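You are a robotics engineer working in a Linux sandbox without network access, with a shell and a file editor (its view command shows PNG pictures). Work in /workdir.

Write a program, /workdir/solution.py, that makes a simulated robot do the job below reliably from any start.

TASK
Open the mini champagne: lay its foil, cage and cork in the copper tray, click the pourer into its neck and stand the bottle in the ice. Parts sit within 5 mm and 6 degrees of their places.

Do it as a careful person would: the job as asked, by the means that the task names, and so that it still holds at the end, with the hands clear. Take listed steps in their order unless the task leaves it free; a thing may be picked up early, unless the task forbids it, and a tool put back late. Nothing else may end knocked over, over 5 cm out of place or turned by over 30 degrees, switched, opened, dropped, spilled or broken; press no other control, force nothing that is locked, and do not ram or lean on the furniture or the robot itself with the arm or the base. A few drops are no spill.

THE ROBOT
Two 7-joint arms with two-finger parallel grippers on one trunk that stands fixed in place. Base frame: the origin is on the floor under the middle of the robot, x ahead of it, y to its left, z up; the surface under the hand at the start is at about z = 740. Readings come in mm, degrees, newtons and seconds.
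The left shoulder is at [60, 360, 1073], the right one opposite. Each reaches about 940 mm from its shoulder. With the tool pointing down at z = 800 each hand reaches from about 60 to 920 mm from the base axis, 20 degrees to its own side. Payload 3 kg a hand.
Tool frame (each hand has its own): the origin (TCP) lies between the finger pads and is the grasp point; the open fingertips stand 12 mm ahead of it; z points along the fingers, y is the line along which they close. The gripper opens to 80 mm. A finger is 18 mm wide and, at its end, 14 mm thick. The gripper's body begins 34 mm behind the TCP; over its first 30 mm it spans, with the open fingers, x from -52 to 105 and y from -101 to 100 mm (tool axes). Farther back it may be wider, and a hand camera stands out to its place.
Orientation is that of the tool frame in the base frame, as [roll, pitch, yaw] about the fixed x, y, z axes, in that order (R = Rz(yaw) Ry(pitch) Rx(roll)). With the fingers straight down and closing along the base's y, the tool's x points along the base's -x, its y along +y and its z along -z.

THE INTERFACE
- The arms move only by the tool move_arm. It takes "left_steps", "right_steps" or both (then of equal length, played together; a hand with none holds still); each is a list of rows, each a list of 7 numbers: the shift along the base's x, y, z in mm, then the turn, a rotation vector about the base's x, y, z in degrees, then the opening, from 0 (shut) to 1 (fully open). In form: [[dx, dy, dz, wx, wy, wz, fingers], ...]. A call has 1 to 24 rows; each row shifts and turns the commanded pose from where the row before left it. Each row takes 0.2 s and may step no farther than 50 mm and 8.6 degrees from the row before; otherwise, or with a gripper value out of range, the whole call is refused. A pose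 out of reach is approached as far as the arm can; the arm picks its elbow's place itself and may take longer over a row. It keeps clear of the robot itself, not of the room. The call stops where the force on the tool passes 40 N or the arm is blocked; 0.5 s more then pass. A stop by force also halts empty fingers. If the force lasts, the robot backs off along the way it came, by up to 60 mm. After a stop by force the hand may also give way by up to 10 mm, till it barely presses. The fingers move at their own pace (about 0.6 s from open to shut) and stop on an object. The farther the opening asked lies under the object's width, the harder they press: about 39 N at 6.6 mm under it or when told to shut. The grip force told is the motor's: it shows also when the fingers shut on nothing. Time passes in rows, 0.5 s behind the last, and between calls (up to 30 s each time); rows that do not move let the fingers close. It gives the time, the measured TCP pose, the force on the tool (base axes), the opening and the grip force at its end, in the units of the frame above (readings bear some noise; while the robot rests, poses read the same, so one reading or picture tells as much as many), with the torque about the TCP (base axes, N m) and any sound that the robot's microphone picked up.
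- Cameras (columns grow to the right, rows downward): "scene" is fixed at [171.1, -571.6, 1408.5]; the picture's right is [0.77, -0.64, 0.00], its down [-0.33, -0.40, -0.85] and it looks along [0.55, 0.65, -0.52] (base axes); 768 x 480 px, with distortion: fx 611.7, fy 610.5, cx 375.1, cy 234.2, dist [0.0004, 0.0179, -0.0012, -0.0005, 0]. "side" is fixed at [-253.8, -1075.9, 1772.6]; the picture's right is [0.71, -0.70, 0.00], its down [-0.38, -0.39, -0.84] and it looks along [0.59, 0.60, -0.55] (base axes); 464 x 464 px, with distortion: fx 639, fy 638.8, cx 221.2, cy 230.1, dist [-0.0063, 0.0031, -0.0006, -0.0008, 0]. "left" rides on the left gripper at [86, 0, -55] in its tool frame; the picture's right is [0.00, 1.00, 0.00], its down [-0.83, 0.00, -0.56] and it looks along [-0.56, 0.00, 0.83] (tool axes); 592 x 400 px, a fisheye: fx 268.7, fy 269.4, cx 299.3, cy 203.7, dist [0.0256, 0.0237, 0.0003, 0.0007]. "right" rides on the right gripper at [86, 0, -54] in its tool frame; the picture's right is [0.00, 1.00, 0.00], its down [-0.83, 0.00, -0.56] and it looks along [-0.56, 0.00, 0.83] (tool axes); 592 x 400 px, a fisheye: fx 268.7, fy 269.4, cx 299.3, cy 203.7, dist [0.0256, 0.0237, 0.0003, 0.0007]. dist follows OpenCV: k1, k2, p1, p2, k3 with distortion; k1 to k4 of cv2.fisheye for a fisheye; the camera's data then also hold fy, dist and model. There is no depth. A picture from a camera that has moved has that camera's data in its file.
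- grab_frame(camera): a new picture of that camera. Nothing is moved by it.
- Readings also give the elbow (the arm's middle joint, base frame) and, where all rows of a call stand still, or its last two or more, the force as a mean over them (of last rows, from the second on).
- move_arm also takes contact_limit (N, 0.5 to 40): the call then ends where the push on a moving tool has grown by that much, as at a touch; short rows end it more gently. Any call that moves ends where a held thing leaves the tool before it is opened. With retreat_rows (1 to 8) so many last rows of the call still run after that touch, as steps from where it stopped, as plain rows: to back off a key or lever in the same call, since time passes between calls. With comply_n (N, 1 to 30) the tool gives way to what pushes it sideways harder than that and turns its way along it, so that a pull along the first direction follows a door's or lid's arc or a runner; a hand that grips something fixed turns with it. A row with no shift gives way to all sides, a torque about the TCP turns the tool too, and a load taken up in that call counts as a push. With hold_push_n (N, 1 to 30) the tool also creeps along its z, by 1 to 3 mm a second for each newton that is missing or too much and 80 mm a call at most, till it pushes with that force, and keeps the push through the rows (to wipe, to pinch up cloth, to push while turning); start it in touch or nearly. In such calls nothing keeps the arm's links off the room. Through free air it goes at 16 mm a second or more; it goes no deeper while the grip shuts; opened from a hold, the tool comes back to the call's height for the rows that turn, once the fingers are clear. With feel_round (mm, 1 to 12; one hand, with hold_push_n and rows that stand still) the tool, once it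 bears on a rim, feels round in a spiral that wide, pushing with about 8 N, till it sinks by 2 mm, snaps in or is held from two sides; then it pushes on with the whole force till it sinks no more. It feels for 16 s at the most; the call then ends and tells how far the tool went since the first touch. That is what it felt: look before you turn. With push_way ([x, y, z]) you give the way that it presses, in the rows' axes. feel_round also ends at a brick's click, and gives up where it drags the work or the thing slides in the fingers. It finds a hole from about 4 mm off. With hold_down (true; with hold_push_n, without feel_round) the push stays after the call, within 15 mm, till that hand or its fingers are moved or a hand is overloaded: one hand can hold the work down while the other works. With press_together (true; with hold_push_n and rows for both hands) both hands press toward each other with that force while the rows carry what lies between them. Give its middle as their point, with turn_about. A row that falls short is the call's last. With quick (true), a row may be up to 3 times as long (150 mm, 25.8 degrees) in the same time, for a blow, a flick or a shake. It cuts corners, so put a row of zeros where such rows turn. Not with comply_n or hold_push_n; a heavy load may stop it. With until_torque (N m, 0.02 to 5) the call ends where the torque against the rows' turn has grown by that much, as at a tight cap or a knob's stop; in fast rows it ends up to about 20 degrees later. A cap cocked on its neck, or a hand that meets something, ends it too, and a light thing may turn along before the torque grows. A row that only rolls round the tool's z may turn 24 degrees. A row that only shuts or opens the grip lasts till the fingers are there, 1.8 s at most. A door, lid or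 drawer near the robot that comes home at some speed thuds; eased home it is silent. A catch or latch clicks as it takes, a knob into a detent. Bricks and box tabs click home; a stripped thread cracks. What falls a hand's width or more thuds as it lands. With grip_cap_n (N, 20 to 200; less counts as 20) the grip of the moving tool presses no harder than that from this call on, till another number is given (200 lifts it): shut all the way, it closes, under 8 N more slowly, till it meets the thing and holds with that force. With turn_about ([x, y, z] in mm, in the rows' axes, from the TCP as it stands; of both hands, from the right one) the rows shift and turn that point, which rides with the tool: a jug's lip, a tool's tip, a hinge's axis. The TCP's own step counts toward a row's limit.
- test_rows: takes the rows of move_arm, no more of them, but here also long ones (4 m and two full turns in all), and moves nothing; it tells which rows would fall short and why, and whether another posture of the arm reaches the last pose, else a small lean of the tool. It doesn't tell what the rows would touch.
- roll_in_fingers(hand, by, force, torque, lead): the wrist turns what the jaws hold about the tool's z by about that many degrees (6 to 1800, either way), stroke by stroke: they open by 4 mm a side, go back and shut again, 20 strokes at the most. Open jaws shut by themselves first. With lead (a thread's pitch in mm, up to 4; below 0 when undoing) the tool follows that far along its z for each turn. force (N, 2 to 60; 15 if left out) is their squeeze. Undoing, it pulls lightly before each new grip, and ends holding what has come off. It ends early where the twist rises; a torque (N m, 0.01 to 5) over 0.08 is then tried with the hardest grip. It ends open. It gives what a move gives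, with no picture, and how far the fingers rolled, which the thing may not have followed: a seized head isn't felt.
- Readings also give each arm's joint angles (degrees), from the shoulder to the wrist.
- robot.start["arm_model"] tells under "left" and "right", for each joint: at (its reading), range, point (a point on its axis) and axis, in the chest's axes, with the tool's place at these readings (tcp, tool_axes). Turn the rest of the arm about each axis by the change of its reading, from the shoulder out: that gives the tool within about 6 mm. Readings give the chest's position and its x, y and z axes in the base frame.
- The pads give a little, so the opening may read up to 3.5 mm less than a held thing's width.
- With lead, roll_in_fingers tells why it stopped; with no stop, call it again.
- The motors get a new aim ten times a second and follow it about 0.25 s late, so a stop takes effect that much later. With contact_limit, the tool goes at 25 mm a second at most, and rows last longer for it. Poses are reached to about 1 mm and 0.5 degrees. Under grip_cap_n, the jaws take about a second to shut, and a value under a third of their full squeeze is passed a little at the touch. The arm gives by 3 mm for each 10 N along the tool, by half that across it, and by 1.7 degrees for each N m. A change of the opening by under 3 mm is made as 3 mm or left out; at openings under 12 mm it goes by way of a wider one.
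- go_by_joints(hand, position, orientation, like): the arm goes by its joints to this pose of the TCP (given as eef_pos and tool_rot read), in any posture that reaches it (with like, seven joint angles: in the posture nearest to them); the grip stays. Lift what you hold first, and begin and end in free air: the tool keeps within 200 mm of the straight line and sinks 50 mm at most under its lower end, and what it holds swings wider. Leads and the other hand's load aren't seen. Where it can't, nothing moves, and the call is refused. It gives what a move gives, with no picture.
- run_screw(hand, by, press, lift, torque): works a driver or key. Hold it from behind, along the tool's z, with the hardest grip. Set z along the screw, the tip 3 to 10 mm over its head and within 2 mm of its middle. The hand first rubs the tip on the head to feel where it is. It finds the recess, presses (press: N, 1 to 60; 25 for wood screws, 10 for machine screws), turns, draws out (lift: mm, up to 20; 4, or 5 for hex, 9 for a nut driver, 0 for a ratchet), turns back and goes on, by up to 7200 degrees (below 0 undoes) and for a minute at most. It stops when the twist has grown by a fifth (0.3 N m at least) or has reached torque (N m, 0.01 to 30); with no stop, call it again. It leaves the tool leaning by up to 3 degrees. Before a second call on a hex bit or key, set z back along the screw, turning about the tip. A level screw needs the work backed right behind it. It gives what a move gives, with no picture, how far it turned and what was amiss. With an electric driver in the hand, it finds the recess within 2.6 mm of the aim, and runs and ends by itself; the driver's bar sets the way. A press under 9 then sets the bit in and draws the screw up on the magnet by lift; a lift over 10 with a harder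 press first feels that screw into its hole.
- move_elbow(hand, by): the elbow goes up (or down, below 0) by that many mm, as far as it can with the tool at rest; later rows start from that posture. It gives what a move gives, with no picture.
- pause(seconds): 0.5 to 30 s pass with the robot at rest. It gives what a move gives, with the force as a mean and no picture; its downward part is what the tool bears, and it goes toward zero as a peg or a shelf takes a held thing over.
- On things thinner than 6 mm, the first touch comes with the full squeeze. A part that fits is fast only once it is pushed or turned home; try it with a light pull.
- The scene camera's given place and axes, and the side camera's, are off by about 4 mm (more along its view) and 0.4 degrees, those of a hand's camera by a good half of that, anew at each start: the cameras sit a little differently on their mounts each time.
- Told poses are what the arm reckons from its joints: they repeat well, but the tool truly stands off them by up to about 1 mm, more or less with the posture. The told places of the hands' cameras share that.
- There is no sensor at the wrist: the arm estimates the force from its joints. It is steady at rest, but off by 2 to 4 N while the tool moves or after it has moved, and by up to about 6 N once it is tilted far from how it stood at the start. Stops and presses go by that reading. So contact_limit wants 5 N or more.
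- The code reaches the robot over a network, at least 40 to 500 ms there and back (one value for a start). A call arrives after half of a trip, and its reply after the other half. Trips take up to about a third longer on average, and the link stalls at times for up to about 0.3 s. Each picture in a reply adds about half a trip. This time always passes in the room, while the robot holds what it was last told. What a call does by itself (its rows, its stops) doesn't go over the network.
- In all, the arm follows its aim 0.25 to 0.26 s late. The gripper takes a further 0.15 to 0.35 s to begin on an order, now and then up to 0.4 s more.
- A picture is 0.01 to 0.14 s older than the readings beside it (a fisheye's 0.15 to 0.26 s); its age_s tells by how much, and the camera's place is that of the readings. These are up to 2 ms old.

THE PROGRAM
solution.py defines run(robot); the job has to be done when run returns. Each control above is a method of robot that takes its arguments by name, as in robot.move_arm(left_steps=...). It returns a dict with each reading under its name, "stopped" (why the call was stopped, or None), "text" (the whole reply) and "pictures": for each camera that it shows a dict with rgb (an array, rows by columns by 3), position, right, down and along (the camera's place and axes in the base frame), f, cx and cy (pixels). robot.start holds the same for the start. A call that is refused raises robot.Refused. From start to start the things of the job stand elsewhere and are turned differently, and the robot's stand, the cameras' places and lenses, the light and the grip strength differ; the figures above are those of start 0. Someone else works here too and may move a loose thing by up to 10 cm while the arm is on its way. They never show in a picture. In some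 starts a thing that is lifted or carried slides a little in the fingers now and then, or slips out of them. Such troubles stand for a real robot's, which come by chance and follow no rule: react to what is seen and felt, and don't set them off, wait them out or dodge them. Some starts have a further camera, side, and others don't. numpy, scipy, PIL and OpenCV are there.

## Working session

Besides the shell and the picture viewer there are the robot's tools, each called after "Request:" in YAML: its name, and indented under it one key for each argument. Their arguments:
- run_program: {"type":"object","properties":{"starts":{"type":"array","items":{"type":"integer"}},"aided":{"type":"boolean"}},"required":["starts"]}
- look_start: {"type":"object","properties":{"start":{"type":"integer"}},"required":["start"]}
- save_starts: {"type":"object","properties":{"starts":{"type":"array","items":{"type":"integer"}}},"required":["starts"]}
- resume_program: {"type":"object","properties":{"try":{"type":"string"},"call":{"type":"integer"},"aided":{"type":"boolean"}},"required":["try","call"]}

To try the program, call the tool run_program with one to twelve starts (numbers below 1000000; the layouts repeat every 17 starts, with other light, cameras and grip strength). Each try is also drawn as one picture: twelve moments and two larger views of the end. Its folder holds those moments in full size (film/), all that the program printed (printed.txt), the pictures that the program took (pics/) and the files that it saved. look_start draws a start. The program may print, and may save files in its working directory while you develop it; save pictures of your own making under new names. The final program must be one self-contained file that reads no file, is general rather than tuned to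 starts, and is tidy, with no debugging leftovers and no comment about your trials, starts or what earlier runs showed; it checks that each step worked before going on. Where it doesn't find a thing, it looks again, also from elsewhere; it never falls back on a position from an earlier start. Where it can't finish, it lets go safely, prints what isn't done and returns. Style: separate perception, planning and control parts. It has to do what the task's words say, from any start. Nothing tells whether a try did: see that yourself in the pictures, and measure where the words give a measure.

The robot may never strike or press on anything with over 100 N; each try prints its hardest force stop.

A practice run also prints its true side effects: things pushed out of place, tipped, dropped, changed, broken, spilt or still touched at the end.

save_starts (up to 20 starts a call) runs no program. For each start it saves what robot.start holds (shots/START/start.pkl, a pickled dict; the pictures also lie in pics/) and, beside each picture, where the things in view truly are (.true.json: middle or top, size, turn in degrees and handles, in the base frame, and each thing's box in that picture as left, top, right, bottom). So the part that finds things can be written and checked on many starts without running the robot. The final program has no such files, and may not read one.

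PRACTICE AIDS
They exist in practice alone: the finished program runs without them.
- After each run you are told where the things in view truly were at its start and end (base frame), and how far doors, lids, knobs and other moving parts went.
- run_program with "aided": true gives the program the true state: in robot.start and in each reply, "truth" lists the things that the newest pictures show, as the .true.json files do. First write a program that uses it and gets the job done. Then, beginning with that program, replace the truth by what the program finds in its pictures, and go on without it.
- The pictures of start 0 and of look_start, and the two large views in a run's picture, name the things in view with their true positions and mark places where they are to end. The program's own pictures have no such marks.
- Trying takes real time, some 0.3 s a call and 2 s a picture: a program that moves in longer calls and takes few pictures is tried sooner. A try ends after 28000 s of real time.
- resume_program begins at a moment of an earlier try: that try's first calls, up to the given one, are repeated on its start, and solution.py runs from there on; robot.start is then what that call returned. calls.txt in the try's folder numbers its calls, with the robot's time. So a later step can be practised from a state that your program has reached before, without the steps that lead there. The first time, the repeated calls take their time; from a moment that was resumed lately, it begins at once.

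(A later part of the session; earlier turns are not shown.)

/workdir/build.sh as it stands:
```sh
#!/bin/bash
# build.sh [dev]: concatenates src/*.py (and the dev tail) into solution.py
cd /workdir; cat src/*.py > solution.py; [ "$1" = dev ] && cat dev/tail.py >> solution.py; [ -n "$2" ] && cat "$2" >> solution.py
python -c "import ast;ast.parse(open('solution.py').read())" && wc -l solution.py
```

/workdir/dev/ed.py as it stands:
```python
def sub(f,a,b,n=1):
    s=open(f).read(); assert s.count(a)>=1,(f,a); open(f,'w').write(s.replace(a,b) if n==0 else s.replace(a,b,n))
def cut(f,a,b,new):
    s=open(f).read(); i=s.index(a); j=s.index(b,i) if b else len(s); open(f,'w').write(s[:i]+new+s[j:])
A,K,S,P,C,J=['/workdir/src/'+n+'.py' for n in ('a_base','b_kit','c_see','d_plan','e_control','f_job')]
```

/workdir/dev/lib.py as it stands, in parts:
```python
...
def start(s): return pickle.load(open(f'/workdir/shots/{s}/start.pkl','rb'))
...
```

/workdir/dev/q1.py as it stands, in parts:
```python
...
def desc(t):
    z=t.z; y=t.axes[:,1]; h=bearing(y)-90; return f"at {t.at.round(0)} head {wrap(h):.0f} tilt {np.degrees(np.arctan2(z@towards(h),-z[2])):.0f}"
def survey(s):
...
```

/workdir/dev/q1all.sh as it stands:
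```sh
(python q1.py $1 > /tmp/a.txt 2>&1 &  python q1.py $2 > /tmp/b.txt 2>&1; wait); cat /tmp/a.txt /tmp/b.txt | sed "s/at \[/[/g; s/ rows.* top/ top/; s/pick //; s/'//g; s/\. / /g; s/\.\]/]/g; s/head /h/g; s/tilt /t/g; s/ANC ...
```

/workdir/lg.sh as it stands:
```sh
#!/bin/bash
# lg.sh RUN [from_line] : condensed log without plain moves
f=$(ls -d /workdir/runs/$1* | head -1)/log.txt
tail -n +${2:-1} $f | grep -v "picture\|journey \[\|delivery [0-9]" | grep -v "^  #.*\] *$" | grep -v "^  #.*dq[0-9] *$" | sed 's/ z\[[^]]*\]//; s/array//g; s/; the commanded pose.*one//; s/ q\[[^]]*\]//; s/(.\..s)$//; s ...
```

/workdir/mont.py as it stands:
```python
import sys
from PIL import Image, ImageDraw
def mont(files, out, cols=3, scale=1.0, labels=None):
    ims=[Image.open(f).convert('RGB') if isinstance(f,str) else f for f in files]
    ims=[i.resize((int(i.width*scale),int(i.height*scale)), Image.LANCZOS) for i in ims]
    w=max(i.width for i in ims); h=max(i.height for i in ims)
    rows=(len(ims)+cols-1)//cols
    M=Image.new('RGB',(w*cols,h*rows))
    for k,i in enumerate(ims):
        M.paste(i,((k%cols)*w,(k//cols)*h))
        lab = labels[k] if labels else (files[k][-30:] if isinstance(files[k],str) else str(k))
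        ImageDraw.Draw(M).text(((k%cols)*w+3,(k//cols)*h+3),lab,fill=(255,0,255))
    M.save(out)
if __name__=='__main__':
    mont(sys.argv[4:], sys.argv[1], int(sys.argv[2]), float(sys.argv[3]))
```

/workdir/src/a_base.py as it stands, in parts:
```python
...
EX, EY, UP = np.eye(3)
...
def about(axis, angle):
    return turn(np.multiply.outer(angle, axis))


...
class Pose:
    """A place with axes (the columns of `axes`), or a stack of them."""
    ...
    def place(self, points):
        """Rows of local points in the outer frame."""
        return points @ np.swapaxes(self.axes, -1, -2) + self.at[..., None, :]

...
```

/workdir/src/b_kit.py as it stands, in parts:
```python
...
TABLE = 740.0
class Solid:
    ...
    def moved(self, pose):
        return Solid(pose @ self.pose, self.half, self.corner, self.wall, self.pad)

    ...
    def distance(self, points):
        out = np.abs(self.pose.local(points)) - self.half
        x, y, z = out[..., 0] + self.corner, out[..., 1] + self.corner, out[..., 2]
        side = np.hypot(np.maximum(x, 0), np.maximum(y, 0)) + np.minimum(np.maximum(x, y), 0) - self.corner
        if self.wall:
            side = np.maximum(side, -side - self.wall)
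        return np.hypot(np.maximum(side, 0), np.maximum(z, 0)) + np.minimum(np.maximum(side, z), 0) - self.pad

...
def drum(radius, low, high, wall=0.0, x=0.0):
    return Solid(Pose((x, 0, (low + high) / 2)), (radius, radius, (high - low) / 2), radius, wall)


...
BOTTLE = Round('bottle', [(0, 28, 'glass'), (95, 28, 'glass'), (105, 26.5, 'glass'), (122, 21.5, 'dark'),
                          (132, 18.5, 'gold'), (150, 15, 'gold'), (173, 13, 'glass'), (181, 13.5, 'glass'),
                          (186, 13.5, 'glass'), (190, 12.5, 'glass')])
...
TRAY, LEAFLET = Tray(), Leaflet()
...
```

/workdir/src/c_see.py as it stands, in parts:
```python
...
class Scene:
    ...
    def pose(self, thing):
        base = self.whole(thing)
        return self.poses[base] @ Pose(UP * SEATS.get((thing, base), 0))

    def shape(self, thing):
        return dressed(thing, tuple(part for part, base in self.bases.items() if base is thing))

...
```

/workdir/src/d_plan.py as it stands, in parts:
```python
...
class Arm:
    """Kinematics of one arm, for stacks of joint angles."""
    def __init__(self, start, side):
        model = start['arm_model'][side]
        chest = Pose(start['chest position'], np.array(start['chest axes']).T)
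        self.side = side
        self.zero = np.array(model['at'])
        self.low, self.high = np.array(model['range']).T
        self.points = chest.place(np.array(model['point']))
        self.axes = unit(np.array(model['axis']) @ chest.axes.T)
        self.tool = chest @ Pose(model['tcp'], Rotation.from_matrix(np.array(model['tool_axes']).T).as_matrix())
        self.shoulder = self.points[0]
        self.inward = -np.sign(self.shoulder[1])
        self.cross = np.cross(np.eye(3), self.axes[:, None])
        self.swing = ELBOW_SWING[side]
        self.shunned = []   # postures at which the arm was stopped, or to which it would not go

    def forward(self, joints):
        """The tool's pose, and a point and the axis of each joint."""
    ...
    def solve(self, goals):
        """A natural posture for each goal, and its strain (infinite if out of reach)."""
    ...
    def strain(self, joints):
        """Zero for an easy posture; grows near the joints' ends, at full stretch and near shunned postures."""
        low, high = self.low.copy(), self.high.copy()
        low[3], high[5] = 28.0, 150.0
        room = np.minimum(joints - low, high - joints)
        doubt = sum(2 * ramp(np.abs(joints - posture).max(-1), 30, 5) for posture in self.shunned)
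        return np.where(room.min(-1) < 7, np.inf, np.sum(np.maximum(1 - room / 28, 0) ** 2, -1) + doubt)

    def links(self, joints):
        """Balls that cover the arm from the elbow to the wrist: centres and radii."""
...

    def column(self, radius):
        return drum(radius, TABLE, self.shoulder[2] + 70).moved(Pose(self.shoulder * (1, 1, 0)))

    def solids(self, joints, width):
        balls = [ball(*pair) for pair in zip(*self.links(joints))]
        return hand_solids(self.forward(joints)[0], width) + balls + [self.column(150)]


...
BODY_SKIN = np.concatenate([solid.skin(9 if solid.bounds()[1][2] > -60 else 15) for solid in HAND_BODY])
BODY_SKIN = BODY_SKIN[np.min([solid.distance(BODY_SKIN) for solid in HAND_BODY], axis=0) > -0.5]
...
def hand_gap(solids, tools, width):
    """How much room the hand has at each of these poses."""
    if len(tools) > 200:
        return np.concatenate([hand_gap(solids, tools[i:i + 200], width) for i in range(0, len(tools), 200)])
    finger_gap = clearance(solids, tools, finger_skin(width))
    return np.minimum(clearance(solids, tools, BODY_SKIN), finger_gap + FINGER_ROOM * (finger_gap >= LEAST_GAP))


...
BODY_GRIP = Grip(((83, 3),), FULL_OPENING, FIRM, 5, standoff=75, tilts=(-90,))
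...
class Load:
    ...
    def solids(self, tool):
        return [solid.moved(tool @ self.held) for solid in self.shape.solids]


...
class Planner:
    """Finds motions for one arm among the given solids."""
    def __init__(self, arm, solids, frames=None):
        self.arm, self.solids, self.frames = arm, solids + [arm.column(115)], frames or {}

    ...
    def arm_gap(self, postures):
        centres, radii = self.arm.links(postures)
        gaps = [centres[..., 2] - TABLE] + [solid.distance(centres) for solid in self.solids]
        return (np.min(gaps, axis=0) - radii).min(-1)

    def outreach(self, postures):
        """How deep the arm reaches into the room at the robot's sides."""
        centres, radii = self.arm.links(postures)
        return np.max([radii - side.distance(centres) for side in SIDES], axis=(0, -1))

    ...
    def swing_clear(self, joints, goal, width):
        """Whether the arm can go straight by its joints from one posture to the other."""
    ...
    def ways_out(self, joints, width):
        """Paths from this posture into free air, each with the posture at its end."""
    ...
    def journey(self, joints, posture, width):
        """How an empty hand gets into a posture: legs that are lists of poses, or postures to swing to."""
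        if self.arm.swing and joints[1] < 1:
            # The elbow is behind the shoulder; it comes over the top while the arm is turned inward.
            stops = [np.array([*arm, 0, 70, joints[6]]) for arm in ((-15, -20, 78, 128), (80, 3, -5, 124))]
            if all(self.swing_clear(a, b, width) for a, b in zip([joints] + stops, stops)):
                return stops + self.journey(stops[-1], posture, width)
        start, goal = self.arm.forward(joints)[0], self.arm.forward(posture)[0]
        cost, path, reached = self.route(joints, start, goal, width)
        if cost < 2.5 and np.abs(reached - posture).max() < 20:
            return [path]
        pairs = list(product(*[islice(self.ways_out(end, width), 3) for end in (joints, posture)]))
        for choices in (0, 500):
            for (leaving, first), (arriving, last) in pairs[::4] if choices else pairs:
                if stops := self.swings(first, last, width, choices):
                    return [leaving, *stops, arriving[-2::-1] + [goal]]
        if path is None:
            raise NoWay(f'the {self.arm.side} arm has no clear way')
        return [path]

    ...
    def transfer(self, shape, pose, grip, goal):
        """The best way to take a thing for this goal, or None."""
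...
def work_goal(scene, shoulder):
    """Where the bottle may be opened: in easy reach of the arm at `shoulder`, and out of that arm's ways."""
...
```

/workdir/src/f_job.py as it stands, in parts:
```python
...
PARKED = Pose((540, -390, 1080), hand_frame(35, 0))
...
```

```bash
cd /workdir/dev; cat > q9.py <<'EOF'
from q1 import *
import lib
s=int(sys.argv[1]); st,sc=survey(s); A=Arm(st,'left'); R=Arm(st,'right'); q=np.array(st['left_joint angles'],float); qr=R.solve(PARKED[None])[0][0]
if s%17==7: T0=sc.poses[TRAY]; sc.poses[TRAY]=Pose(T0.at+[-41,-10,0],about(UP,23)@T0.axes)
P=Planner(A,sc.solids(BOTTLE)+R.solids(qr,80),sc.poses)
T=P.transfer(sc.shape(BOTTLE),sc.pose(BOTTLE),BODY_GRIP,work_goal(sc,R.shoulder)); print(q,T.posture,desc(T.pick),T.cost)
P=Planner(A,sc.solids()+R.solids(qr,80),sc.poses)
stops=[np.array([*arm,0,70,q[6]]) for arm in ((-15,-20,78,128),(80,3,-5,124))]
for a,b in zip([q]+stops,stops):
    Q=np.linspace(a,b,20); print(P.swing_clear(a,b,80),A.strain(b),P.arm_gap(Q).min(),hand_gap(P.solids,A.forward(Q)[0],80).min(),P.outreach(Q).max())
for e in (q,stops[-1],T.posture):
    print([(p[-1].at.round() if p else None,qq.round()) for p,qq in P.ways_out(e,80)])
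try: print(P.journey(q,T.posture,80))
except NoWay as e: print(e)
EOF
python q9.py 7 | cut -c1-900
```

```text
  bottle err [-0.01 -0.88] -1.0
[ 18.1 -13.7   7.1 125.    1.8  68.6  24.4] [ 36.77  51.68 -30.76 115.5  138.29  94.47  28.61] at [708.  64. 823.] head 117 tilt -90 1.933492237177205
True 0.0 102.59222737210803 35.0 -8.218586229841023
False 0.0 55.93220721844145 6.87375835315234 -5.226799059304028
[(None, array([ 18., -14.,   7., 125.,   2.,  69.,  24.])), (None, array([ 18., -14.,   7., 125.,   2.,  69.,  24.])), (array([ 430.,  181., 1129.]), array([ 18., -26.,   6., 137.,   3.,  70.,  23.])), (None, array([ 18., -14.,   7., 125.,   2.,  69.,  24.])), (array([ 430.,  181., 1129.]), array([ 18., -26.,   6., 137.,   3.,  70.,  23.])), (array([ 403.,  194., 1129.]), array([ 19., -32.,   6., 141.,   3.,  71.,  23.])), (array([ 358.,  216., 1129.]), array([ 19., -42.,   5., 148.,   4.,  74.,  22.])), (None, array([ 18., -14.,   7., 125.,   2.,  69.,  24.]))]
[]
[(array([674., 131., 960.]), array([ 43.,  32., -38., 123., 131.,  86.,  35.])), (array([674., 131., 900.]), array([ 40.,  41., -35., 121., 134.,  90.,  32.])), (array([ 739.,  106., 1020.]), array([ 43.,  34., -38., 110., 130.,  79.,  45.])), (None, array([ 37.,  52., -31., 115., 138.,  94.,  29.]))]
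the left arm has no clear way
```

```bash
cd /workdir; grep -n -B3 -A2 "REFUSED" runs/026_start5/log.txt | cut -c1-260 | head -30; cat runs/030_start5/printed.txt | cut -c1-220 | head -50; cat dev/y3.py
```

```text
13-    journey ['J', 'J', 0, 'J', 'J', 1] (0.4s)
14-  #12 16s l J  [ 287.3  -40.2 1031. ] h-47 t-9 l22 F[-1.   2.   1.7] w80.1 q[-14 -19  77 128  -1  70  15] dq1 
15-  #13 19s l J  [ 183.9 -102.8  994.8] h-62 t-16 l4 F[-3.3  0.8  0.4] w80.1 q[ 78   3  -3 124   0  70  14] dq2 
16:  REFUSED go_by_joints go_by_joints was refused: it found no way there; nothing moved
17-    approach raised Setback('go_by_joints was refused: it found no way there; nothing moved') (0.7s)
18-    journey [0, 'J', 'J', 1] (0.3s)
19:  REFUSED go_by_joints go_by_joints was refused: it found no way there; nothing moved
20-    approach raised Setback('go_by_joints was refused: it found no way there; nothing moved') (0.6s)
21-    journey [0, 'J', 'J', 1] (0.3s)
22:  REFUSED go_by_joints go_by_joints was refused: it found no way there; nothing moved
23-    approach raised Setback('go_by_joints was refused: it found no way there; nothing moved') (0.6s)
24-    journey [0, 'J', 'J', 1] (0.3s)
25:  REFUSED go_by_joints go_by_joints was refused: it found no way there; nothing moved
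26-    approach raised Setback('go_by_joints was refused: it found no way there; nothing moved') (0.6s)
27-    journey [0, 'J', 'J', 1] (0.3s)
28:  REFUSED go_by_joints go_by_joints was refused: it found no way there; nothing moved
29-    approach raised Setback('go_by_joints was refused: it found no way there; nothing moved') (0.6s)
30-    journey [0, 'J', 'J', 1] (0.3s)
31:  REFUSED go_by_joints go_by_joints was refused: it found no way there; nothing moved
32-    approach raised Setback('go_by_joints was refused: it found no way there; nothing moved') (0.6s)
33-    journey [0, 'J', 'J', 1] (0.3s)
34:  REFUSED go_by_joints go_by_joints was refused: it found no way there; nothing moved
35-    approach raised Setback('go_by_joints was refused: it found no way there; nothing moved') (0.6s)
36-    journey [0, 'J', 'J', 1] (0.3s)
37:  REFUSED go_by_joints go_by_joints was refused: it found no way there; nothing moved
38-    approach raised Setback('go_by_joints was refused: it found no way there; nothing moved') (0.7s)
39-    journey [0, 'J', 'J', 1] (0.3s)
40:  REFUSED go_by_joints go_by_joints was refused: it found no way there; nothing moved
41-    approach raised Setback('go_by_joints was refused: it found no way there; nothing moved') (0.6s)
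42-    journey [0, 'J', 'J', 1] (0.3s)
['stopped', 'text', 'time', 'left_eef_pos', 'left_tool_rot', 'left_force', 'left_moment', 'left_width', 'left_grip_force', 'left_joint angles', 'left_elbow', 'right_eef_pos', 'right_tool_rot', 'right_force', 'right_momen
x- left hand would fall short: row 19, 20 (row 19: the arm would meet the robot's body; short by 14.0 mm and 0.0 degrees; no clear posture reaches the last pose from here; it does with the tool turned by [-7.0, 13.0, 4.0
x- low left hand would fall short: row 20, 21 (row 20: the arm would meet the robot's body; short by 16.0 mm and 0.0 degrees; no clear posture reaches the last pose from here; it does with the tool turned by [-14.0, 25.0
y- left hand would fall short: row 3, 4, 5, 6, 7, 8, 9, 10, 11, 12, 13, 14, 15, 16, 17, 18, 19, 20 (row 3: the arm would meet the other arm; short by 6.0 mm and 0.0 degrees; no clear posture reaches the last pose from he
no [ 92.  20.  -9. 126. -44.  69.  13.] [  65.  175. 1342.  108. -105. 1070.] go_by_joints was refused: it found no way there; nothing moved
ok [ 86.  11.  -7. 125. -20.  70.  13.] [ 85.  11.  -6. 125. -20.  70.  13.] [  80.  220. 1367.  146.  -99. 1149.]
ok [ 85.  15.  -9. 126. -44.  69.  13.] [ 83.  15.  -7. 126. -45.  70.  14.] [  87.  201. 1357.  169.  -94. 1112.]
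ok [ 80.  20.  -9. 126. -44.  69.  13.] [ 78.  20.  -7. 126. -44.  70.  13.] [ 105.  180. 1342.  208.  -85. 1071.]
ok [ 75.  20.  -9. 140. -70.  69.  13.] [ 77.  20. -11. 140. -69.  68.  13.] [ 120.  185. 1342.  220.   -1. 1011.]

def run(robot):
    np.set_printoptions(precision=0, suppress=True, linewidth=200)
    rig=Rig(robot); h=Hand(rig,'left')
    print([k for k in robot.start])
    def test(name,rows):
        r=robot.test_rows(left_steps=[[*map(float,x),1] for x in rows]); print(name,r['text'][:420].replace('\n',' | '))
    test('x-',[[-15,4,0,0,0,0]]*20)
    test('x- low',[[0,0,-130,0,0,0]]+[[-15,4,0,0,0,0]]*20)
    test('y-',[[0,-15,0,0,0,0]]*20)
    q0=h.joints
    for q in ([92.45,20.01,-8.88,126.25,-43.62,69.44,12.93],[86,11,-7,125,-20,70,13],[85,15,-9,126,-44,69,13],[80,20,-9,126,-44,69,13],[75,20,-9,140,-70,69,13]):
        q=np.array(q,float)
        try: h.swing(q); print('ok',q,h.joints,h.arm.forward(q)[1][[3,5]].ravel()); h.swing(q0)
        except Setback as e: print('no',q,h.arm.forward(q)[1][[3,5]].ravel(),e)
```

```bash
cd /workdir/dev; cat > q10.py <<'EOF'
from q1 import *
st=start(5); A=Arm(st,'left'); R=Arm(st,'right'); qr=R.solve(PARKED[None])[0][0]
col=R.column(0.01); rest=R.solids(qr,80)[:-1]
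for q in ([92.45,20.01,-8.88,126.25,-43.62,69.44,12.93],[86,11,-7,125,-20,70,13],[85,15,-9,126,-44,69,13],[80,20,-9,126,-44,69,13],[75,20,-9,140,-70,69,13],[80,3,-5,124,0,70,13],[80,3,-5,124,0,70,50],[80,3,-5,124,0,70,-20],[70,3,-5,124,0,70,13],[70,3,-5,130,0,70,24]):
    q=np.array(q,float); t=A.forward(q)[0]; c,r=A.links(q); pts=t.place(BODY_SKIN)
    print(q,t.at,'hand',col.distance(pts).min().round(),min(s.distance(pts).min() for s in rest).round(),'arm',(col.distance(c)-r).min().round(),min((s.distance(c)-r).min() for s in rest).round())
EOF
python q10.py
```

```text
[ 92.45  20.01  -8.88 126.25 -43.62  69.44  12.93] [228.81 -81.24 881.58] hand 156.0 288.0 arm 136.0 229.0
[ 86.  11.  -7. 125. -20.  70.  13.] [205.65 -83.44 932.68] hand 167.0 237.0 arm 148.0 187.0
[ 85.  15.  -9. 126. -44.  69.  13.] [287.71 -74.02 921.69] hand 189.0 231.0 arm 163.0 233.0
[ 80.  20.  -9. 126. -44.  69.  13.] [322.09 -37.84 882.85] hand 229.0 235.0 arm 199.0 250.0
[ 75.  20.  -9. 140. -70.  69.  13.] [368.31  61.35 853.18] hand 323.0 324.0 arm 290.0 290.0
[ 80.   3.  -5. 124.   0.  70.  13.] [ 184.11 -102.44  995.37] hand 161.0 195.0 arm 196.0 155.0
[ 80.   3.  -5. 124.   0.  70.  50.] [ 184.11 -102.46  995.36] hand 159.0 195.0 arm 196.0 155.0
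[ 80.   3.  -5. 124.   0.  70. -20.] [ 184.12 -102.42  995.37] hand 199.0 195.0 arm 196.0 155.0
[ 70.   3.  -5. 124.   0.  70.  13.] [262.54 -73.84 995.37] hand 231.0 217.0 arm 255.0 185.0
[ 70.   3.  -5. 130.   0.  70.  24.] [244.65 -35.06 957.76] hand 249.0 241.0 arm 261.0 217.0
```

```bash
cd /workdir/dev; cat > /tmp/e.py <<'EOF'
from ed import *
sub(P,"""    def column(self, radius):
        return drum(radius, TABLE, self.shoulder[2] + 70).moved(Pose(self.shoulder * (1, 1, 0)))

""","")
sub(P,"[self.column(150)]","[self.column]")
sub(P,"[arm.column(115)]","[arm.column]")
sub(P,"        self.inward = ","        self.column = drum(122, TABLE, self.shoulder[2] + 70).moved(Pose(self.shoulder * (1, 1, 0)))\n        self.inward = ")
sub(P,"(80, 3, -5, 124))]","(77, 3, -5, 124))]")
EOF
PYTHONPATH=. python /tmp/e.py; sed -i 's/(80,3,-5,124)/(77,3,-5,124)/' q9.py;  python q9.py 7 | cut -c1-200 | head -4;  export OMP_NUM_THREADS=1 OPENBLAS_NUM_THREADS=1; time bash q1all.sh "7 4" "5 16"
```

```text
  bottle err [-0.01 -0.88] -1.0
[ 18.1 -13.7   7.1 125.    1.8  68.6  24.4] [ 36.77  51.68 -30.76 115.5  138.29  94.47  28.61] at [708.  64. 823.] head 117 tilt -90 1.933492237177205
True 0.0 102.59222737210803 35.0 -8.218586229841023
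True 0.0 101.2862456029558 35.0 -2.81359712825396
START 7 3.2s
 tray plan 34s 23.0
 tow [-41 -10] cost 1.9 legs [11] [ 823 -179 820] h30 t0
 l bottle cost 1.9 legs [J, J, 35] [708 64 823] h117 t-90 -> [669 43 823] h110 t-90 top 828 lean 0 0.5s q [ 41 53 -28 109 138 90 30]
 r foil cost 0.4 legs [20] [670 40 943] h150 t-23 -> [ 802 -136 777] h143 t-23 top 992 * lean 0 2.9s q [ 24 52 -5 81 -25 38 -104]
 r cage cost 1.8 legs [9] [670 40 944] h180 t0 -> [816 -84 774] h-57 t0 top 994 * lean 6 10.2s q [ 37 67 -31 57 35 58 63]
 r cork cost 5.5 legs [4, J, 2] [667 38 940] h30 t45 -> [ 702 -421 757] h80 t-45 top 970 lean 90 14.0s q [ 1 50 9 88 -53 71 -41]
 r cork cost 4.8 legs [5, J, 5] [ 697 -446 758] h80 t29 -> [ 700 -449 776] h-97 t-59 top 801 lean 164 4.0s q [ -8 57 -24 83 73 90 36]
 r cork cost 2.7 legs [5, J, 6] [ 701 -445 777] h-7 t15 -> [ 870 -113 782] h33 t15 top 922 * lean 168 4.1s q [ 16 63 4 60 -17 40 -7]
 r pourer cost 0.4 legs [9] [ 685 -141 781] h-10 t0 -> [670 40 950] h-10 t0 top 980 * lean 0 1.9s q [31 37 3 76 -2 68 44]
 r bottle cost 1.8 legs [27] [670 40 916] h-130 t-53 -> [670 40 916] h-57 t-53 top 926 lean 0 1.4s q [18 52 -3 63 51 88 60]
 r bottle cost 1.3 legs [13] [670 40 916] h-137 t-60 -> [ 826 -234 932] h-87 t-60 top 1026 * lean 0 0.6s q [-12 61 9 49 50 87 69]
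START 4 2.3s
 tray plan 49s 0.0
 tow [-40 -13] cost 0.0 legs [16] [ 758 -102 820] h145 t0
 l bottle cost 3.1 legs [J, J, 0, J, J, 3] [734 190 823] h124 t-90 -> [618 153 823] h120 t-90 top 828 lean 0 3.0s q [ 34 45 -27 128 136 95 21]
 r foil cost 0.9 legs [16] [620 150 943] h-30 t-15 -> [ 824 -138 779] h-65 t-15 top 995 * lean 6 6.1s q [16 64 -6 55 25 61 65]
 r cage cost 1.2 legs [14] [620 150 944] h0 t-8 -> [ 850 -187 773] h145 t-8 top 988 * lean 0 1.6s q [ 7 66 13 52 -20 58 -123]
 r cork cost 3.4 legs [4, J, 2] [617 147 940] h40 t45 -> [ 652 -311 757] h80 t-45 top 970 lean 90 14.9s q [ 4 48 17 93 -53 77 -31]
 r cork cost 2.8 legs [5, J, 5] [ 647 -336 758] h80 t29 -> [ 650 -339 776] h-95 t-59 top 801 lean 164 5.8s q [ 8 47 -29 105 79 84 30]
 r cork cost 0.3 legs [32] [ 650 -335 772] h55 t15 -> [ 784 -196 776] h65 t15 top 876 * lean 180 1.4s q [ 14 47 -4 88 24 39 -71]
 r pourer cost 0.4 legs [12] [632 9 781] h100 t0 -> [620 150 950] h110 t-0 top 980 * lean 0 0.9s q [ 40 44 3 64 -3 73 -67]
 r bottle cost 2.6 legs [1, J, 2] [620 150 916] h-120 t-60 -> [620 150 916] h-55 t-60 top 926 lean 0 1.6s q [26 54 -3 63 61 85 61]
 r bottle cost 1.4 legs [10] [620 150 916] h-115 t-53 -> [620 150 916] h-45 t-53 top 926 lean 0 3.3s q [27 65 -3 40 52 96 66]
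 r bottle cost 0.7 legs [6] [620 150 916] h-85 t-53 -> [745 -78 932] h-75 t-53 top 1026 * lean 0 0.4s q [ 13 46 -10 72 59 83 61]
 not found bottle
START 5 3.1s
 tray plan 15s False
 l bottle cost 3.3 legs [J, J, 0, J, 6] [314 -6 823] h171 t-90 -> [347 61 823] h170 t-90 top 828 lean 0 0.9s q [ 118 41 -37 152 -106 69 12]
 r foil cost 0.5 legs [0, J, 1] [350 60 943] h-70 t-23 -> [ 543 -103 777] h-108 t-23 top 993 * lean 0 3.2s q [ 28 22 1 133 62 17 77]
 r cage cost 0.5 legs [11] [350 60 944] h-40 t-15 -> [ 487 -105 773] h32 t-15 top 988 * lean 0 3.8s q [ 38 25 -7 124 4 47 -4]
 r cork cost 3.8 legs [4, J, 1] [354 59 940] h170 t90 -> [366 -52 757] h120 t-0 top 980 lean 90 63.7s q [ 40 14 4 149 -4 17 -72]
 r cork cost 3.6 legs [39] [378 -74 758] h-60 t-44 -> [468 75 777] h112 t37 top 972 lean 157 11.0s q [ 25 31 15 121 58 34 -126]
 r cork cost 0.5 legs [21] [467 77 772] h62 t-15 -> [503 -40 776] h132 t-15 top 876 * lean 180 2.6s q [ 38 24 1 127 -30 32 -68]
 r pourer cost 0.3 legs [4, J, 4] [ 540 -212 781] h-170 t0 -> [350 60 950] h-130 t0 top 980 * lean 0 1.3s q [ 36 -1 19 131 1 50 -175]
 r bottle cost 0.8 legs [40] [350 60 916] h40 t-53 -> [628 -49 932] h112 t-53 top 1026 * lean 0 0.9s q [ 46 38 1 83 -47 88 -51]
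START 16 2.1s
 tray plan 49s 23.0
 tow [-39 -16] cost 1.3 legs [12] [713 -79 820] h38 t0
 l bottle cost 1.8 legs [J, J, 0, J, J, J, 4] [768 156 823] h122 t-90 -> [578 133 823] h120 t-90 top 828 lean 0 2.2s q [ 36 41 -25 134 138 96 17]
 r foil cost 0.5 legs [0, J, 3] [580 130 943] h-180 t-23 -> [703 -39 777] h141 t-23 top 992 * lean 0 2.9s q [ 40 45 -11 93 -23 37 -91]
 r cage cost 0.5 legs [10] [580 130 944] h100 t-15 -> [722 14 773] h101 t-15 top 994 * lean 0 2.4s q [ 35 63 -3 55 -12 68 -62]
 r cork cost 3.8 legs [6, J, 2] [577 127 940] h40 t45 -> [ 617 -334 757] h40 t-45 top 967 lean 90 15.3s q [ 19 54 -9 78 -13 88 -25]
 r cork cost 3.1 legs [5, J, 5] [ 597 -351 758] h40 t29 -> [ 610 -350 776] h-129 t-59 top 801 lean 164 5.1s q [ 16 32 -31 133 108 66 26]
 r cork cost 0.8 legs [5, J, 4] [ 613 -346 772] h-179 t0 -> [776 -25 776] h-149 t0 top 916 * lean 180 2.0s q [ 21 66 8 50 -9 64 -183]
 r pourer cost 0.4 legs [4, J, 4] [584 -40 781] h20 t0 -> [580 130 950] h30 t0 top 980 * lean 0 1.6s q [40 34 5 81 -3 66 15]
 r bottle cost 0.7 legs [23] [580 130 916] h-60 t-53 -> [ 724 -138 932] h-59 t-53 top 1026 * lean 0 0.7s q [ 6 57 -8 51 51 103 56]
real	3m9.250s
user	5m52.984s
sys	0m0.824s
```

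```bash
cd /workdir; ./build.sh dev
```

```text
2121 solution.py
```

Request:
run_program:
  starts: [7,5,1,13,4,16]
  aided: true

```text
start 7: the program ran to its end; ended at 239 s after 108 calls; force stops 0; side effects: mini cage is still touched; picture: runs/031_start7/film.png
truly, at the start (base frame, mm): chiller tray middle [873.0, -170.0, 788.0], turned 61.0 degrees; mini champagne bottle middle [709.0, 62.0, 835.0], turned -32.0 degrees; gold foil middle [709.0, 62.0, 932.0], turned -32.0 degrees; copper pourer middle [685.0, -140.0, 777.0], turned -90.0 degrees
truly, at the end (base frame, mm): chiller tray middle [836.0, -179.0, 788.0], turned 82.0 degrees; mini champagne bottle middle [668.0, 42.0, 835.0], turned -41.0 degrees; gold foil middle [807.0, -133.0, 765.0], turned -49.0 degrees; wire cage middle [681.0, -128.0, 1071.0], turned 78.0 degrees; small cork middle [668.0, 42.0, 931.0], turned -41.0 degrees; copper pourer middle [685.0, -140.0, 777.0], turned -90.0 degrees
Stopped, since there is no way to take the cage. Not done: lay the cage in the tray; lay the cork in the tray; click the pourer into the neck; see that the parts are still in place; stand the bottle in the ice; check the finished tray; move the hands clear.
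calls 108 pictures 19 cpu 80s time 239s

start 5: the program ran to its end; ended at 39 s after 13 calls; force stops 0; side effects: none; picture: runs/031_start5/film.png
truly, at the start (base frame, mm): chiller tray middle [584.0, -57.0, 788.0], turned -167.0 degrees; mini champagne bottle middle [317.0, -6.0, 835.0], turned 121.0 degrees; gold foil middle [317.0, -6.0, 932.0], turned 121.0 degrees; copper pourer middle [540.0, -215.0, 777.0], turned 0.0 degrees; bottle leaflet middle [560.0, 235.0, 873.0], turned -11.0 degrees
truly, at the end (base frame, mm): chiller tray middle [584.0, -57.0, 788.0], turned -167.0 degrees; mini champagne bottle middle [317.0, -6.0, 835.0], turned 121.0 degrees; gold foil middle [317.0, -6.0, 932.0], turned 121.0 degrees; copper pourer middle [540.0, -215.0, 777.0], turned 0.0 degrees; bottle leaflet middle [560.0, 235.0, 873.0], turned -11.0 degrees
Stopped, since the left arm has no clear way. Not done: take hold of the bottle; lay the foil in the tray; lay the cage in the tray; lay the cork in the tray; click the pourer into the neck; see that the parts are still in place; stand the bottle in the ice; check the finished tray; move the hands clear.
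calls 13 pictures 5 cpu 29s time 39s

start 1: the program ran to its end; ended at 470 s after 175 calls; force stops 0; side effects: none; picture: runs/031_start1/film.png
truly, at the start (base frame, mm): chiller tray middle [824.0, -166.0, 788.0], turned -68.0 degrees; mini champagne bottle middle [768.0, 147.0, 835.0], turned 167.0 degrees; gold foil middle [768.0, 147.0, 932.0], turned 167.0 degrees; copper pourer middle [635.0, -90.0, 777.0], turned -90.0 degrees
truly, at the end (base frame, mm): chiller tray middle [824.0, -166.0, 788.0], turned -68.0 degrees; mini champagne bottle middle [639.0, 81.0, 835.0], turned 168.0 degrees; gold foil middle [872.0, -191.0, 765.0], turned 119.0 degrees; wire cage middle [881.0, -244.0, 761.0], turned -73.0 degrees; small cork middle [639.0, 81.0, 931.0], turned 168.0 degrees; copper pourer middle [635.0, -90.0, 777.0], turned -90.0 degrees
Trying again, since the cork did not come along with the fingers.
Trying again, since the cork did not come along with the fingers.
Trying again, since the cork did not come along with the fingers.
Trying again, since the cork did not come along with the fingers.
Trying again, since the cork did not come along with the fingers.
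Trying again, since the cork did not come along with the fingers.
Trying again, since the cork did not come along with the fingers.
Trying again, since the cork did not come along with the fingers.
Trying again, since the cork did not come along with the fingers.
Trying again, since the cork did not come along with the fingers.
Stopped, since the cork does not get to its place. Not done: lay the cork in the tray; click the pourer into the neck; see that the parts are still in place; stand the bottle in the ice; check the finished tray; move the hands clear.
calls 175 pictures 23 cpu 206s time 470s

start 13: the program ran to its end; ended at 504 s after 196 calls; force stops 0; side effects: none; picture: runs/031_start13/film.png
truly, at the start (base frame, mm): chiller tray middle [821.0, -152.0, 788.0], turned 88.0 degrees; mini champagne bottle middle [774.0, 129.0, 835.0], turned -166.0 degrees; gold foil middle [774.0, 129.0, 932.0], turned -166.0 degrees; copper pourer middle [685.0, -90.0, 777.0], turned -90.0 degrees
truly, at the end (base frame, mm): chiller tray middle [799.0, -192.0, 788.0], turned 88.0 degrees; mini champagne bottle middle [681.0, 66.0, 835.0], turned -161.0 degrees; gold foil middle [765.0, -152.0, 765.0], turned 178.0 degrees; wire cage middle [776.0, -97.0, 761.0], turned 87.0 degrees; small cork middle [681.0, 66.0, 931.0], turned -161.0 degrees; copper pourer middle [685.0, -90.0, 777.0], turned -90.0 degrees
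Trying again, since the cork did not come along with the fingers.
Trying again, since the cork did not come along with the fingers.
Trying again, since the cork did not come along with the fingers.
Trying again, since the cork did not come along with the fingers.
Trying again, since the cork did not come along with the fingers.
Trying again, since the cork did not come along with the fingers.
Trying again, since the cork did not come along with the fingers.
Trying again, since the cork did not come along with the fingers.
Trying again, since the cork did not come along with the fingers.
Trying again, since the cork did not come along with the fingers.
Stopped, since the cork does not get to its place. Not done: lay the cork in the tray; click the pourer into the neck; see that the parts are still in place; stand the bottle in the ice; check the finished tray; move the hands clear.
calls 196 pictures 29 cpu 218s time 504s

start 4: the program ran to its end; ended at 569 s after 226 calls; force stops 0; side effects: mini is still touched; picture: runs/031_start4/film.png
truly, at the start (base frame, mm): chiller tray middle [819.0, -111.0, 788.0], turned -56.0 degrees; mini champagne bottle middle [738.0, 188.0, 835.0], turned 162.0 degrees; gold foil middle [738.0, 188.0, 932.0], turned 162.0 degrees; copper pourer middle [635.0, 10.0, 777.0], turned -90.0 degrees
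truly, at the end (base frame, mm): chiller tray middle [777.0, -124.0, 788.0], turned -56.0 degrees; mini champagne bottle middle [594.0, 222.0, 835.0], turned 164.0 degrees; gold foil middle [829.0, -136.0, 765.0], turned 126.0 degrees; wire cage middle [850.0, -187.0, 761.0], turned -55.0 degrees; small cork middle [594.0, 222.0, 931.0], turned 164.0 degrees; copper pourer middle [635.0, 10.0, 777.0], turned -90.0 degrees
Trying again, since the cork did not come along with the fingers.
Trying again, since the cork did not come along with the fingers.
Trying again, since the cork did not come along with the fingers.
Trying again, since the cork did not come along with the fingers.
Trying again, since the cork did not come along with the fingers.
Trying again, since the right arm was stopped: the pose is out of reach.
Trying again, since the cork did not come along with the fingers.
Trying again, since the cork did not come along with the fingers.
Trying again, since the cork did not come along with the fingers.
Trying again, since the cork did not come along with the fingers.
Stopped, since the cork does not get to its place. Not done: lay the cork in the tray; click the pourer into the neck; see that the parts are still in place; stand the bottle in the ice; check the finished tray; move the hands clear.
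calls 226 pictures 32 cpu 242s time 569s

start 16: the program ran to its end; ended at 227 s after 94 calls; force stops 0; side effects: none; picture: runs/031_start16/film.png
truly, at the start (base frame, mm): chiller tray middle [772.0, -69.0, 788.0], turned 58.0 degrees; mini champagne bottle middle [771.0, 153.0, 835.0], turned 82.0 degrees; gold foil middle [771.0, 153.0, 932.0], turned 82.0 degrees; copper pourer middle [585.0, -40.0, 777.0], turned -90.0 degrees
truly, at the end (base frame, mm): chiller tray middle [730.0, -82.0, 788.0], turned 58.0 degrees; mini champagne bottle middle [577.0, 136.0, 835.0], turned 86.0 degrees; gold foil middle [577.0, 136.0, 932.0], turned 86.0 degrees; copper pourer middle [585.0, -40.0, 777.0], turned -90.0 degrees
Trying again, since the right arm was stopped: the pose is out of reach.
Trying again, since the right arm was stopped: the pose is out of reach.
Trying again, since the right arm was stopped: the pose is out of reach.
Trying again, since the right arm was stopped: the pose is out of reach.
Trying again, since the right arm was stopped: the pose is out of reach.
Trying again, since the right arm was stopped: the pose is out of reach.
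Trying again, since the right arm was stopped: the pose is out of reach.
Trying again, since the right arm was stopped: the pose is out of reach.
Trying again, since the right arm was stopped: the pose is out of reach.
Trying again, since the right arm was stopped: the pose is out of reach.
Stopped, since the foil does not get to its place. Not done: lay the foil in the tray; lay the cage in the tray; lay the cork in the tray; click the pourer into the neck; see that the parts are still in place; stand the bottle in the ice; check the finished tray; move the hands clear.
calls 94 pictures 10 cpu 101s time 227s
```

```bash
cd /workdir; echo; ./lg.sh 031_start7 | tail -42; echo; ./lg.sh 031_start1 | sed -n '30,62p'
```

```text
 confirm tray True [ 838.7 -184.9 740. ] y80.0 ERR [ -0.3 -0.9 -48. ] yaw 0.0 tilt 0.0/0 
 confirm tray True [ 838.8 -184.2 740. ] y80.1 ERR [ -0.2 -0.2 -48. ] yaw 0.1 tilt 0.0/0 
 approach tray cost 1.5 pick [ 858.8 -203.1 820. ] h-40 t15 l0 anchor None 
 !! tray MOVED by [-3. 5. 0.] now [ 836. -179. 788.] yaw 82.0 tilt 0
 confirm tray True [ 835.8 -177.8 740. ] y82.2 ERR [ -0.2 1.2 -48. ] yaw 0.2 tilt 0.0/0 
 confirm bottle True [708.8 59.5 740.5] y-32.0 ERR [ 0.1 -2.2 0.5] yaw -0.0 tilt 0.2/0 
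 approach bottle cost 1.9 pick [707.7 62.4 823.5] h118 t-90 l0 anchor None 
 !! foil MOVED by [-2. -1. 0.] now [707. 61. 932.] yaw -32.0 tilt 0
 !! bottle MOVED by [-1. 0. 4.] now [708. 62. 839.] yaw -32.0 tilt 0
 !! foil MOVED by [0. 0. 3.] now [707. 61. 935.] yaw -32.0 tilt 0
 !! foil MOVED by [0. 0. 2.] now [707. 61. 937.] yaw -32.0 tilt 0
 !! foil MOVED by [-38. -21. 0.] now [669. 40. 937.] yaw -40.0 tilt 1
 in_hand bottle (([-0.6, -1. , 1.8]), ([-0. , -1.1, 0.6])) ERR [ 2.7 -4.5 0.3] yaw 0.3 tilt 1.1/1 
 carry [669. 42.8 823. ] h110 t-90 l0 
 !! foil MOVED by [-2. 0. -5.] now [667. 40. 932.] yaw -40.0 tilt 1
 #62 130s l 6 {'contact_limit': 5} [668.5 43.1 823.8] h110 t-90 l-0 F[-0.7 1.1 -1. ] w56.0 stopped in row 6 (left hand): touch; the commanded pose now lies on the row's l
 confirm bottle True [669.2 43.3 739.8] y-40.0 ERR [ 1.4 1. -0.2] yaw 0.0 tilt 0.8/1 
 approach foil cost 0.5 pick [669.6 40.5 942.8] h150 t-22 l-1 anchor tray 
 !! foil MOVED by [ 2. 1. 23.] now [669. 41. 955.] yaw -41.0 tilt 1
 #70 148s r 8 [670.4 40.7 966.9] h150 t-22 l-1 F[ 0.2 0.9 -1. ] w33.8 heard: pop
 !! foil MOVED by [-1. 0. 35.] now [668. 41. 990.] yaw -40.0 tilt 1
 in_hand foil (([-0.9, -0.9, 1.4]), ([0.3, 1.2, 0.1])) ERR [ 1. 0.7 -2.2] yaw 0.2 tilt 1.1/1 
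 confirm tray True [ 837. -178.3 740. ] y81.6 ERR [ 1. 0.7 -48. ] yaw -0.4 tilt 0.0/0 
 carry [ 808.2 -133.6 777. ] h142 t-23 l-0 
 #77 163s r 9 {'contact_limit': 5} [ 808.3 -133.7 776.8] h141 t-22 l-0 F[ 0. 1.4 -0.5] w34.0 stopped in row 9 (right hand): touch; the commanded pose now lies on the row'
 confirm foil True [ 808.4 -132.2 744. ] y-48.8 ERR [1.4 0.8 0.3] yaw 0.2 tilt 0.0/0 
 misplacement foil 1.4 
 confirm bottle True [669.9 43.9 740.1] y-40.0 ERR [ 1.9 1.9 -0.9] yaw 1.0 tilt 0.6/0 
 approach cage cost 1.9 pick [669.9 41.8 944. ] h-180 t7 l-1 anchor tray 
 !! cage MOVED by [ 0. 1. 24.] now [668. 42. 957.] yaw -40.0 tilt 1
 #91 190s r 8 [669.4 41.7 968.2] h-180 t8 l-1 F[ 0.3 0.5 -0.2] w29.8 heard: pop
 !! cage MOVED by [ 1. -1. 25.] now [669. 41. 982.] yaw -40.0 tilt 1
 in_hand cage (([ 3.8, 1.3, -1.6]), ([-0.5, 6.4, 0.1])) ERR [-0.1 1.7 0.1] yaw 3.0 tilt 9.3/10 
 confirm tray True [ 836.1 -178. 740. ] y82.3 ERR [ 0.1 1. -48. ] yaw 0.3 tilt 0.0/0 
 carry [821.4 -82.2 774.5] h-58 t8 l6 
 !! cage MOVED by [-9. 4. 49.] now [821. -74. 813.] yaw 78.0 tilt 10
 confirm cage False 
 find cage True [ 869.5 -154.3 744. ] y-0.0 ERR [ 48.5 -80.3 -51.5] yaw -78.0 tilt 0.0/10 
 misplacement cage 86.6 
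 approach raised NoWay('there is no way to take the cage') (13.9s)
 !! cage MOVED by [-139. -53. 258.] now [ 682. -127. 1071.] yaw 78.0 tilt 10
 #105 235s l 24 {'contact_limit': 7.0} [668.2 43. 823. ] h110 t-90 l-0 F[-0.9 0.6 -1.7] w55.8 stopped in row 3 (left hand): touch; the commanded pose now lies on the row'

 !! cage MOVED by [-1. 0. 24.] now [629. 72. 957.] yaw 157.0 tilt 1
 #56 115s r 8 [628.2 72.2 968.5] h-10 t-15 l0 F[-0.9 0. 1. ] w28.3 heard: pop
 !! cage MOVED by [ 1. 0. 26.] now [630. 72. 983.] yaw 157.0 tilt 1
 in_hand cage (([-3.7, 0.9, 0.4]), ([ 0.2, -13.8, 0.1])) ERR [-0.1 -2.2 0.9] yaw 6.1 tilt 14.9/6 
 confirm tray True [ 823.8 -166.3 740. ] y-68.0 ERR [ -0.2 -0.3 -48. ] yaw -0.0 tilt 0.0/0 
 carry [ 879.9 -246.7 774.5] h122 t-15 l-6 
 !! flute foot MOVED by [ 48. -75. 0.] now [ 938. -680. 756.] yaw -90.0 tilt 0
 !! flute foot MOVED by [-91. -3. 0.] now [ 847. -683. 756.] yaw -90.0 tilt 0
 !! flute foot MOVED by [43. 78. 0.] now [ 890. -605. 756.] yaw -90.0 tilt 0
 !! flute foot MOVED by [ 48. -75. 0.] now [ 938. -680. 756.] yaw -90.0 tilt 0
 !! flute foot MOVED by [-91. -3. 0.] now [ 847. -683. 756.] yaw -90.0 tilt 0
 #62 129s r 9 {'contact_limit': 5} [ 879.7 -246. 777.1] h122 t-15 l-6 F[-1.4 0.5 1.4] w28.3 stopped in row 7 (right hand): touch; the commanded pose now lies on the row's
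 !! flute foot MOVED by [43. 78. 0.] now [ 890. -605. 756.] yaw -90.0 tilt 0
 !! flute foot MOVED by [ 48. -75. 0.] now [ 938. -680. 756.] yaw -90.0 tilt 0
 !! flute foot MOVED by [-91. -3. 0.] now [ 847. -683. 756.] yaw -90.0 tilt 0
 !! flute foot MOVED by [43. 78. 0.] now [ 890. -605. 756.] yaw -90.0 tilt 0
 confirm cage True [ 881. -244.9 744. ] y-67.8 ERR [ 0. -0.9 0.5] yaw 5.2 tilt 0.0/0 
 misplacement cage 1.5 
 confirm bottle True [631.3 75. 739.5] y159.8 ERR [ 2.7 1.4 -0.5] yaw 2.8 tilt 0.4/0 
 approach cork cost 3.5 pick [628.5 71.7 939.5] h30 t45 l0 anchor None (17.0s)
 !! cork MOVED by [ 2. 0. 12.] now [631. 72. 943.] yaw 157.0 tilt 1
 !! cork MOVED by [-1. 0. -5.] now [630. 72. 938.] yaw 157.0 tilt 1
 !! cork MOVED by [-1. 1. -7.] now [629. 73. 931.] yaw 157.0 tilt 0
 #80 187s r J [598.2 54.1 974.5] h30 t45 l1 F[-2.5 0.7 2.4] w41.9 dq24 
 confirm bottle True [631.5 75.1 739.5] y159.8 ERR [ 2.8 1.4 -0.5] yaw 2.8 tilt 0.4/0 
 approach cork cost 3.5 pick [628.6 71.8 939.5] h30 t45 l0 anchor None (14.3s)
 !! cork MOVED by [ 3. -1. 12.] now [632. 72. 943.] yaw 157.0 tilt 1
 !! cork MOVED by [-2. 0. -5.] now [630. 72. 938.] yaw 157.0 tilt 1
 !! cork MOVED by [-1. 1. -7.] now [629. 73. 931.] yaw 157.0 tilt 0
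 #90 220s r J [598.6 54.4 975.2] h30 t45 l0 F[-2.6 1.8 0.2] w41.9 dq24 
 confirm bottle True [631.4 75.2 739.6] y159.8 ERR [ 2.7 1.5 -0.5] yaw 2.8 tilt 0.4/0 
 approach cork cost 3.5 pick [628.5 71.8 939.5] h30 t45 l0 anchor None (17.2s)
 !! cork MOVED by [ 2. -1. 12.] now [631. 72. 943.] yaw 157.0 tilt 1
```

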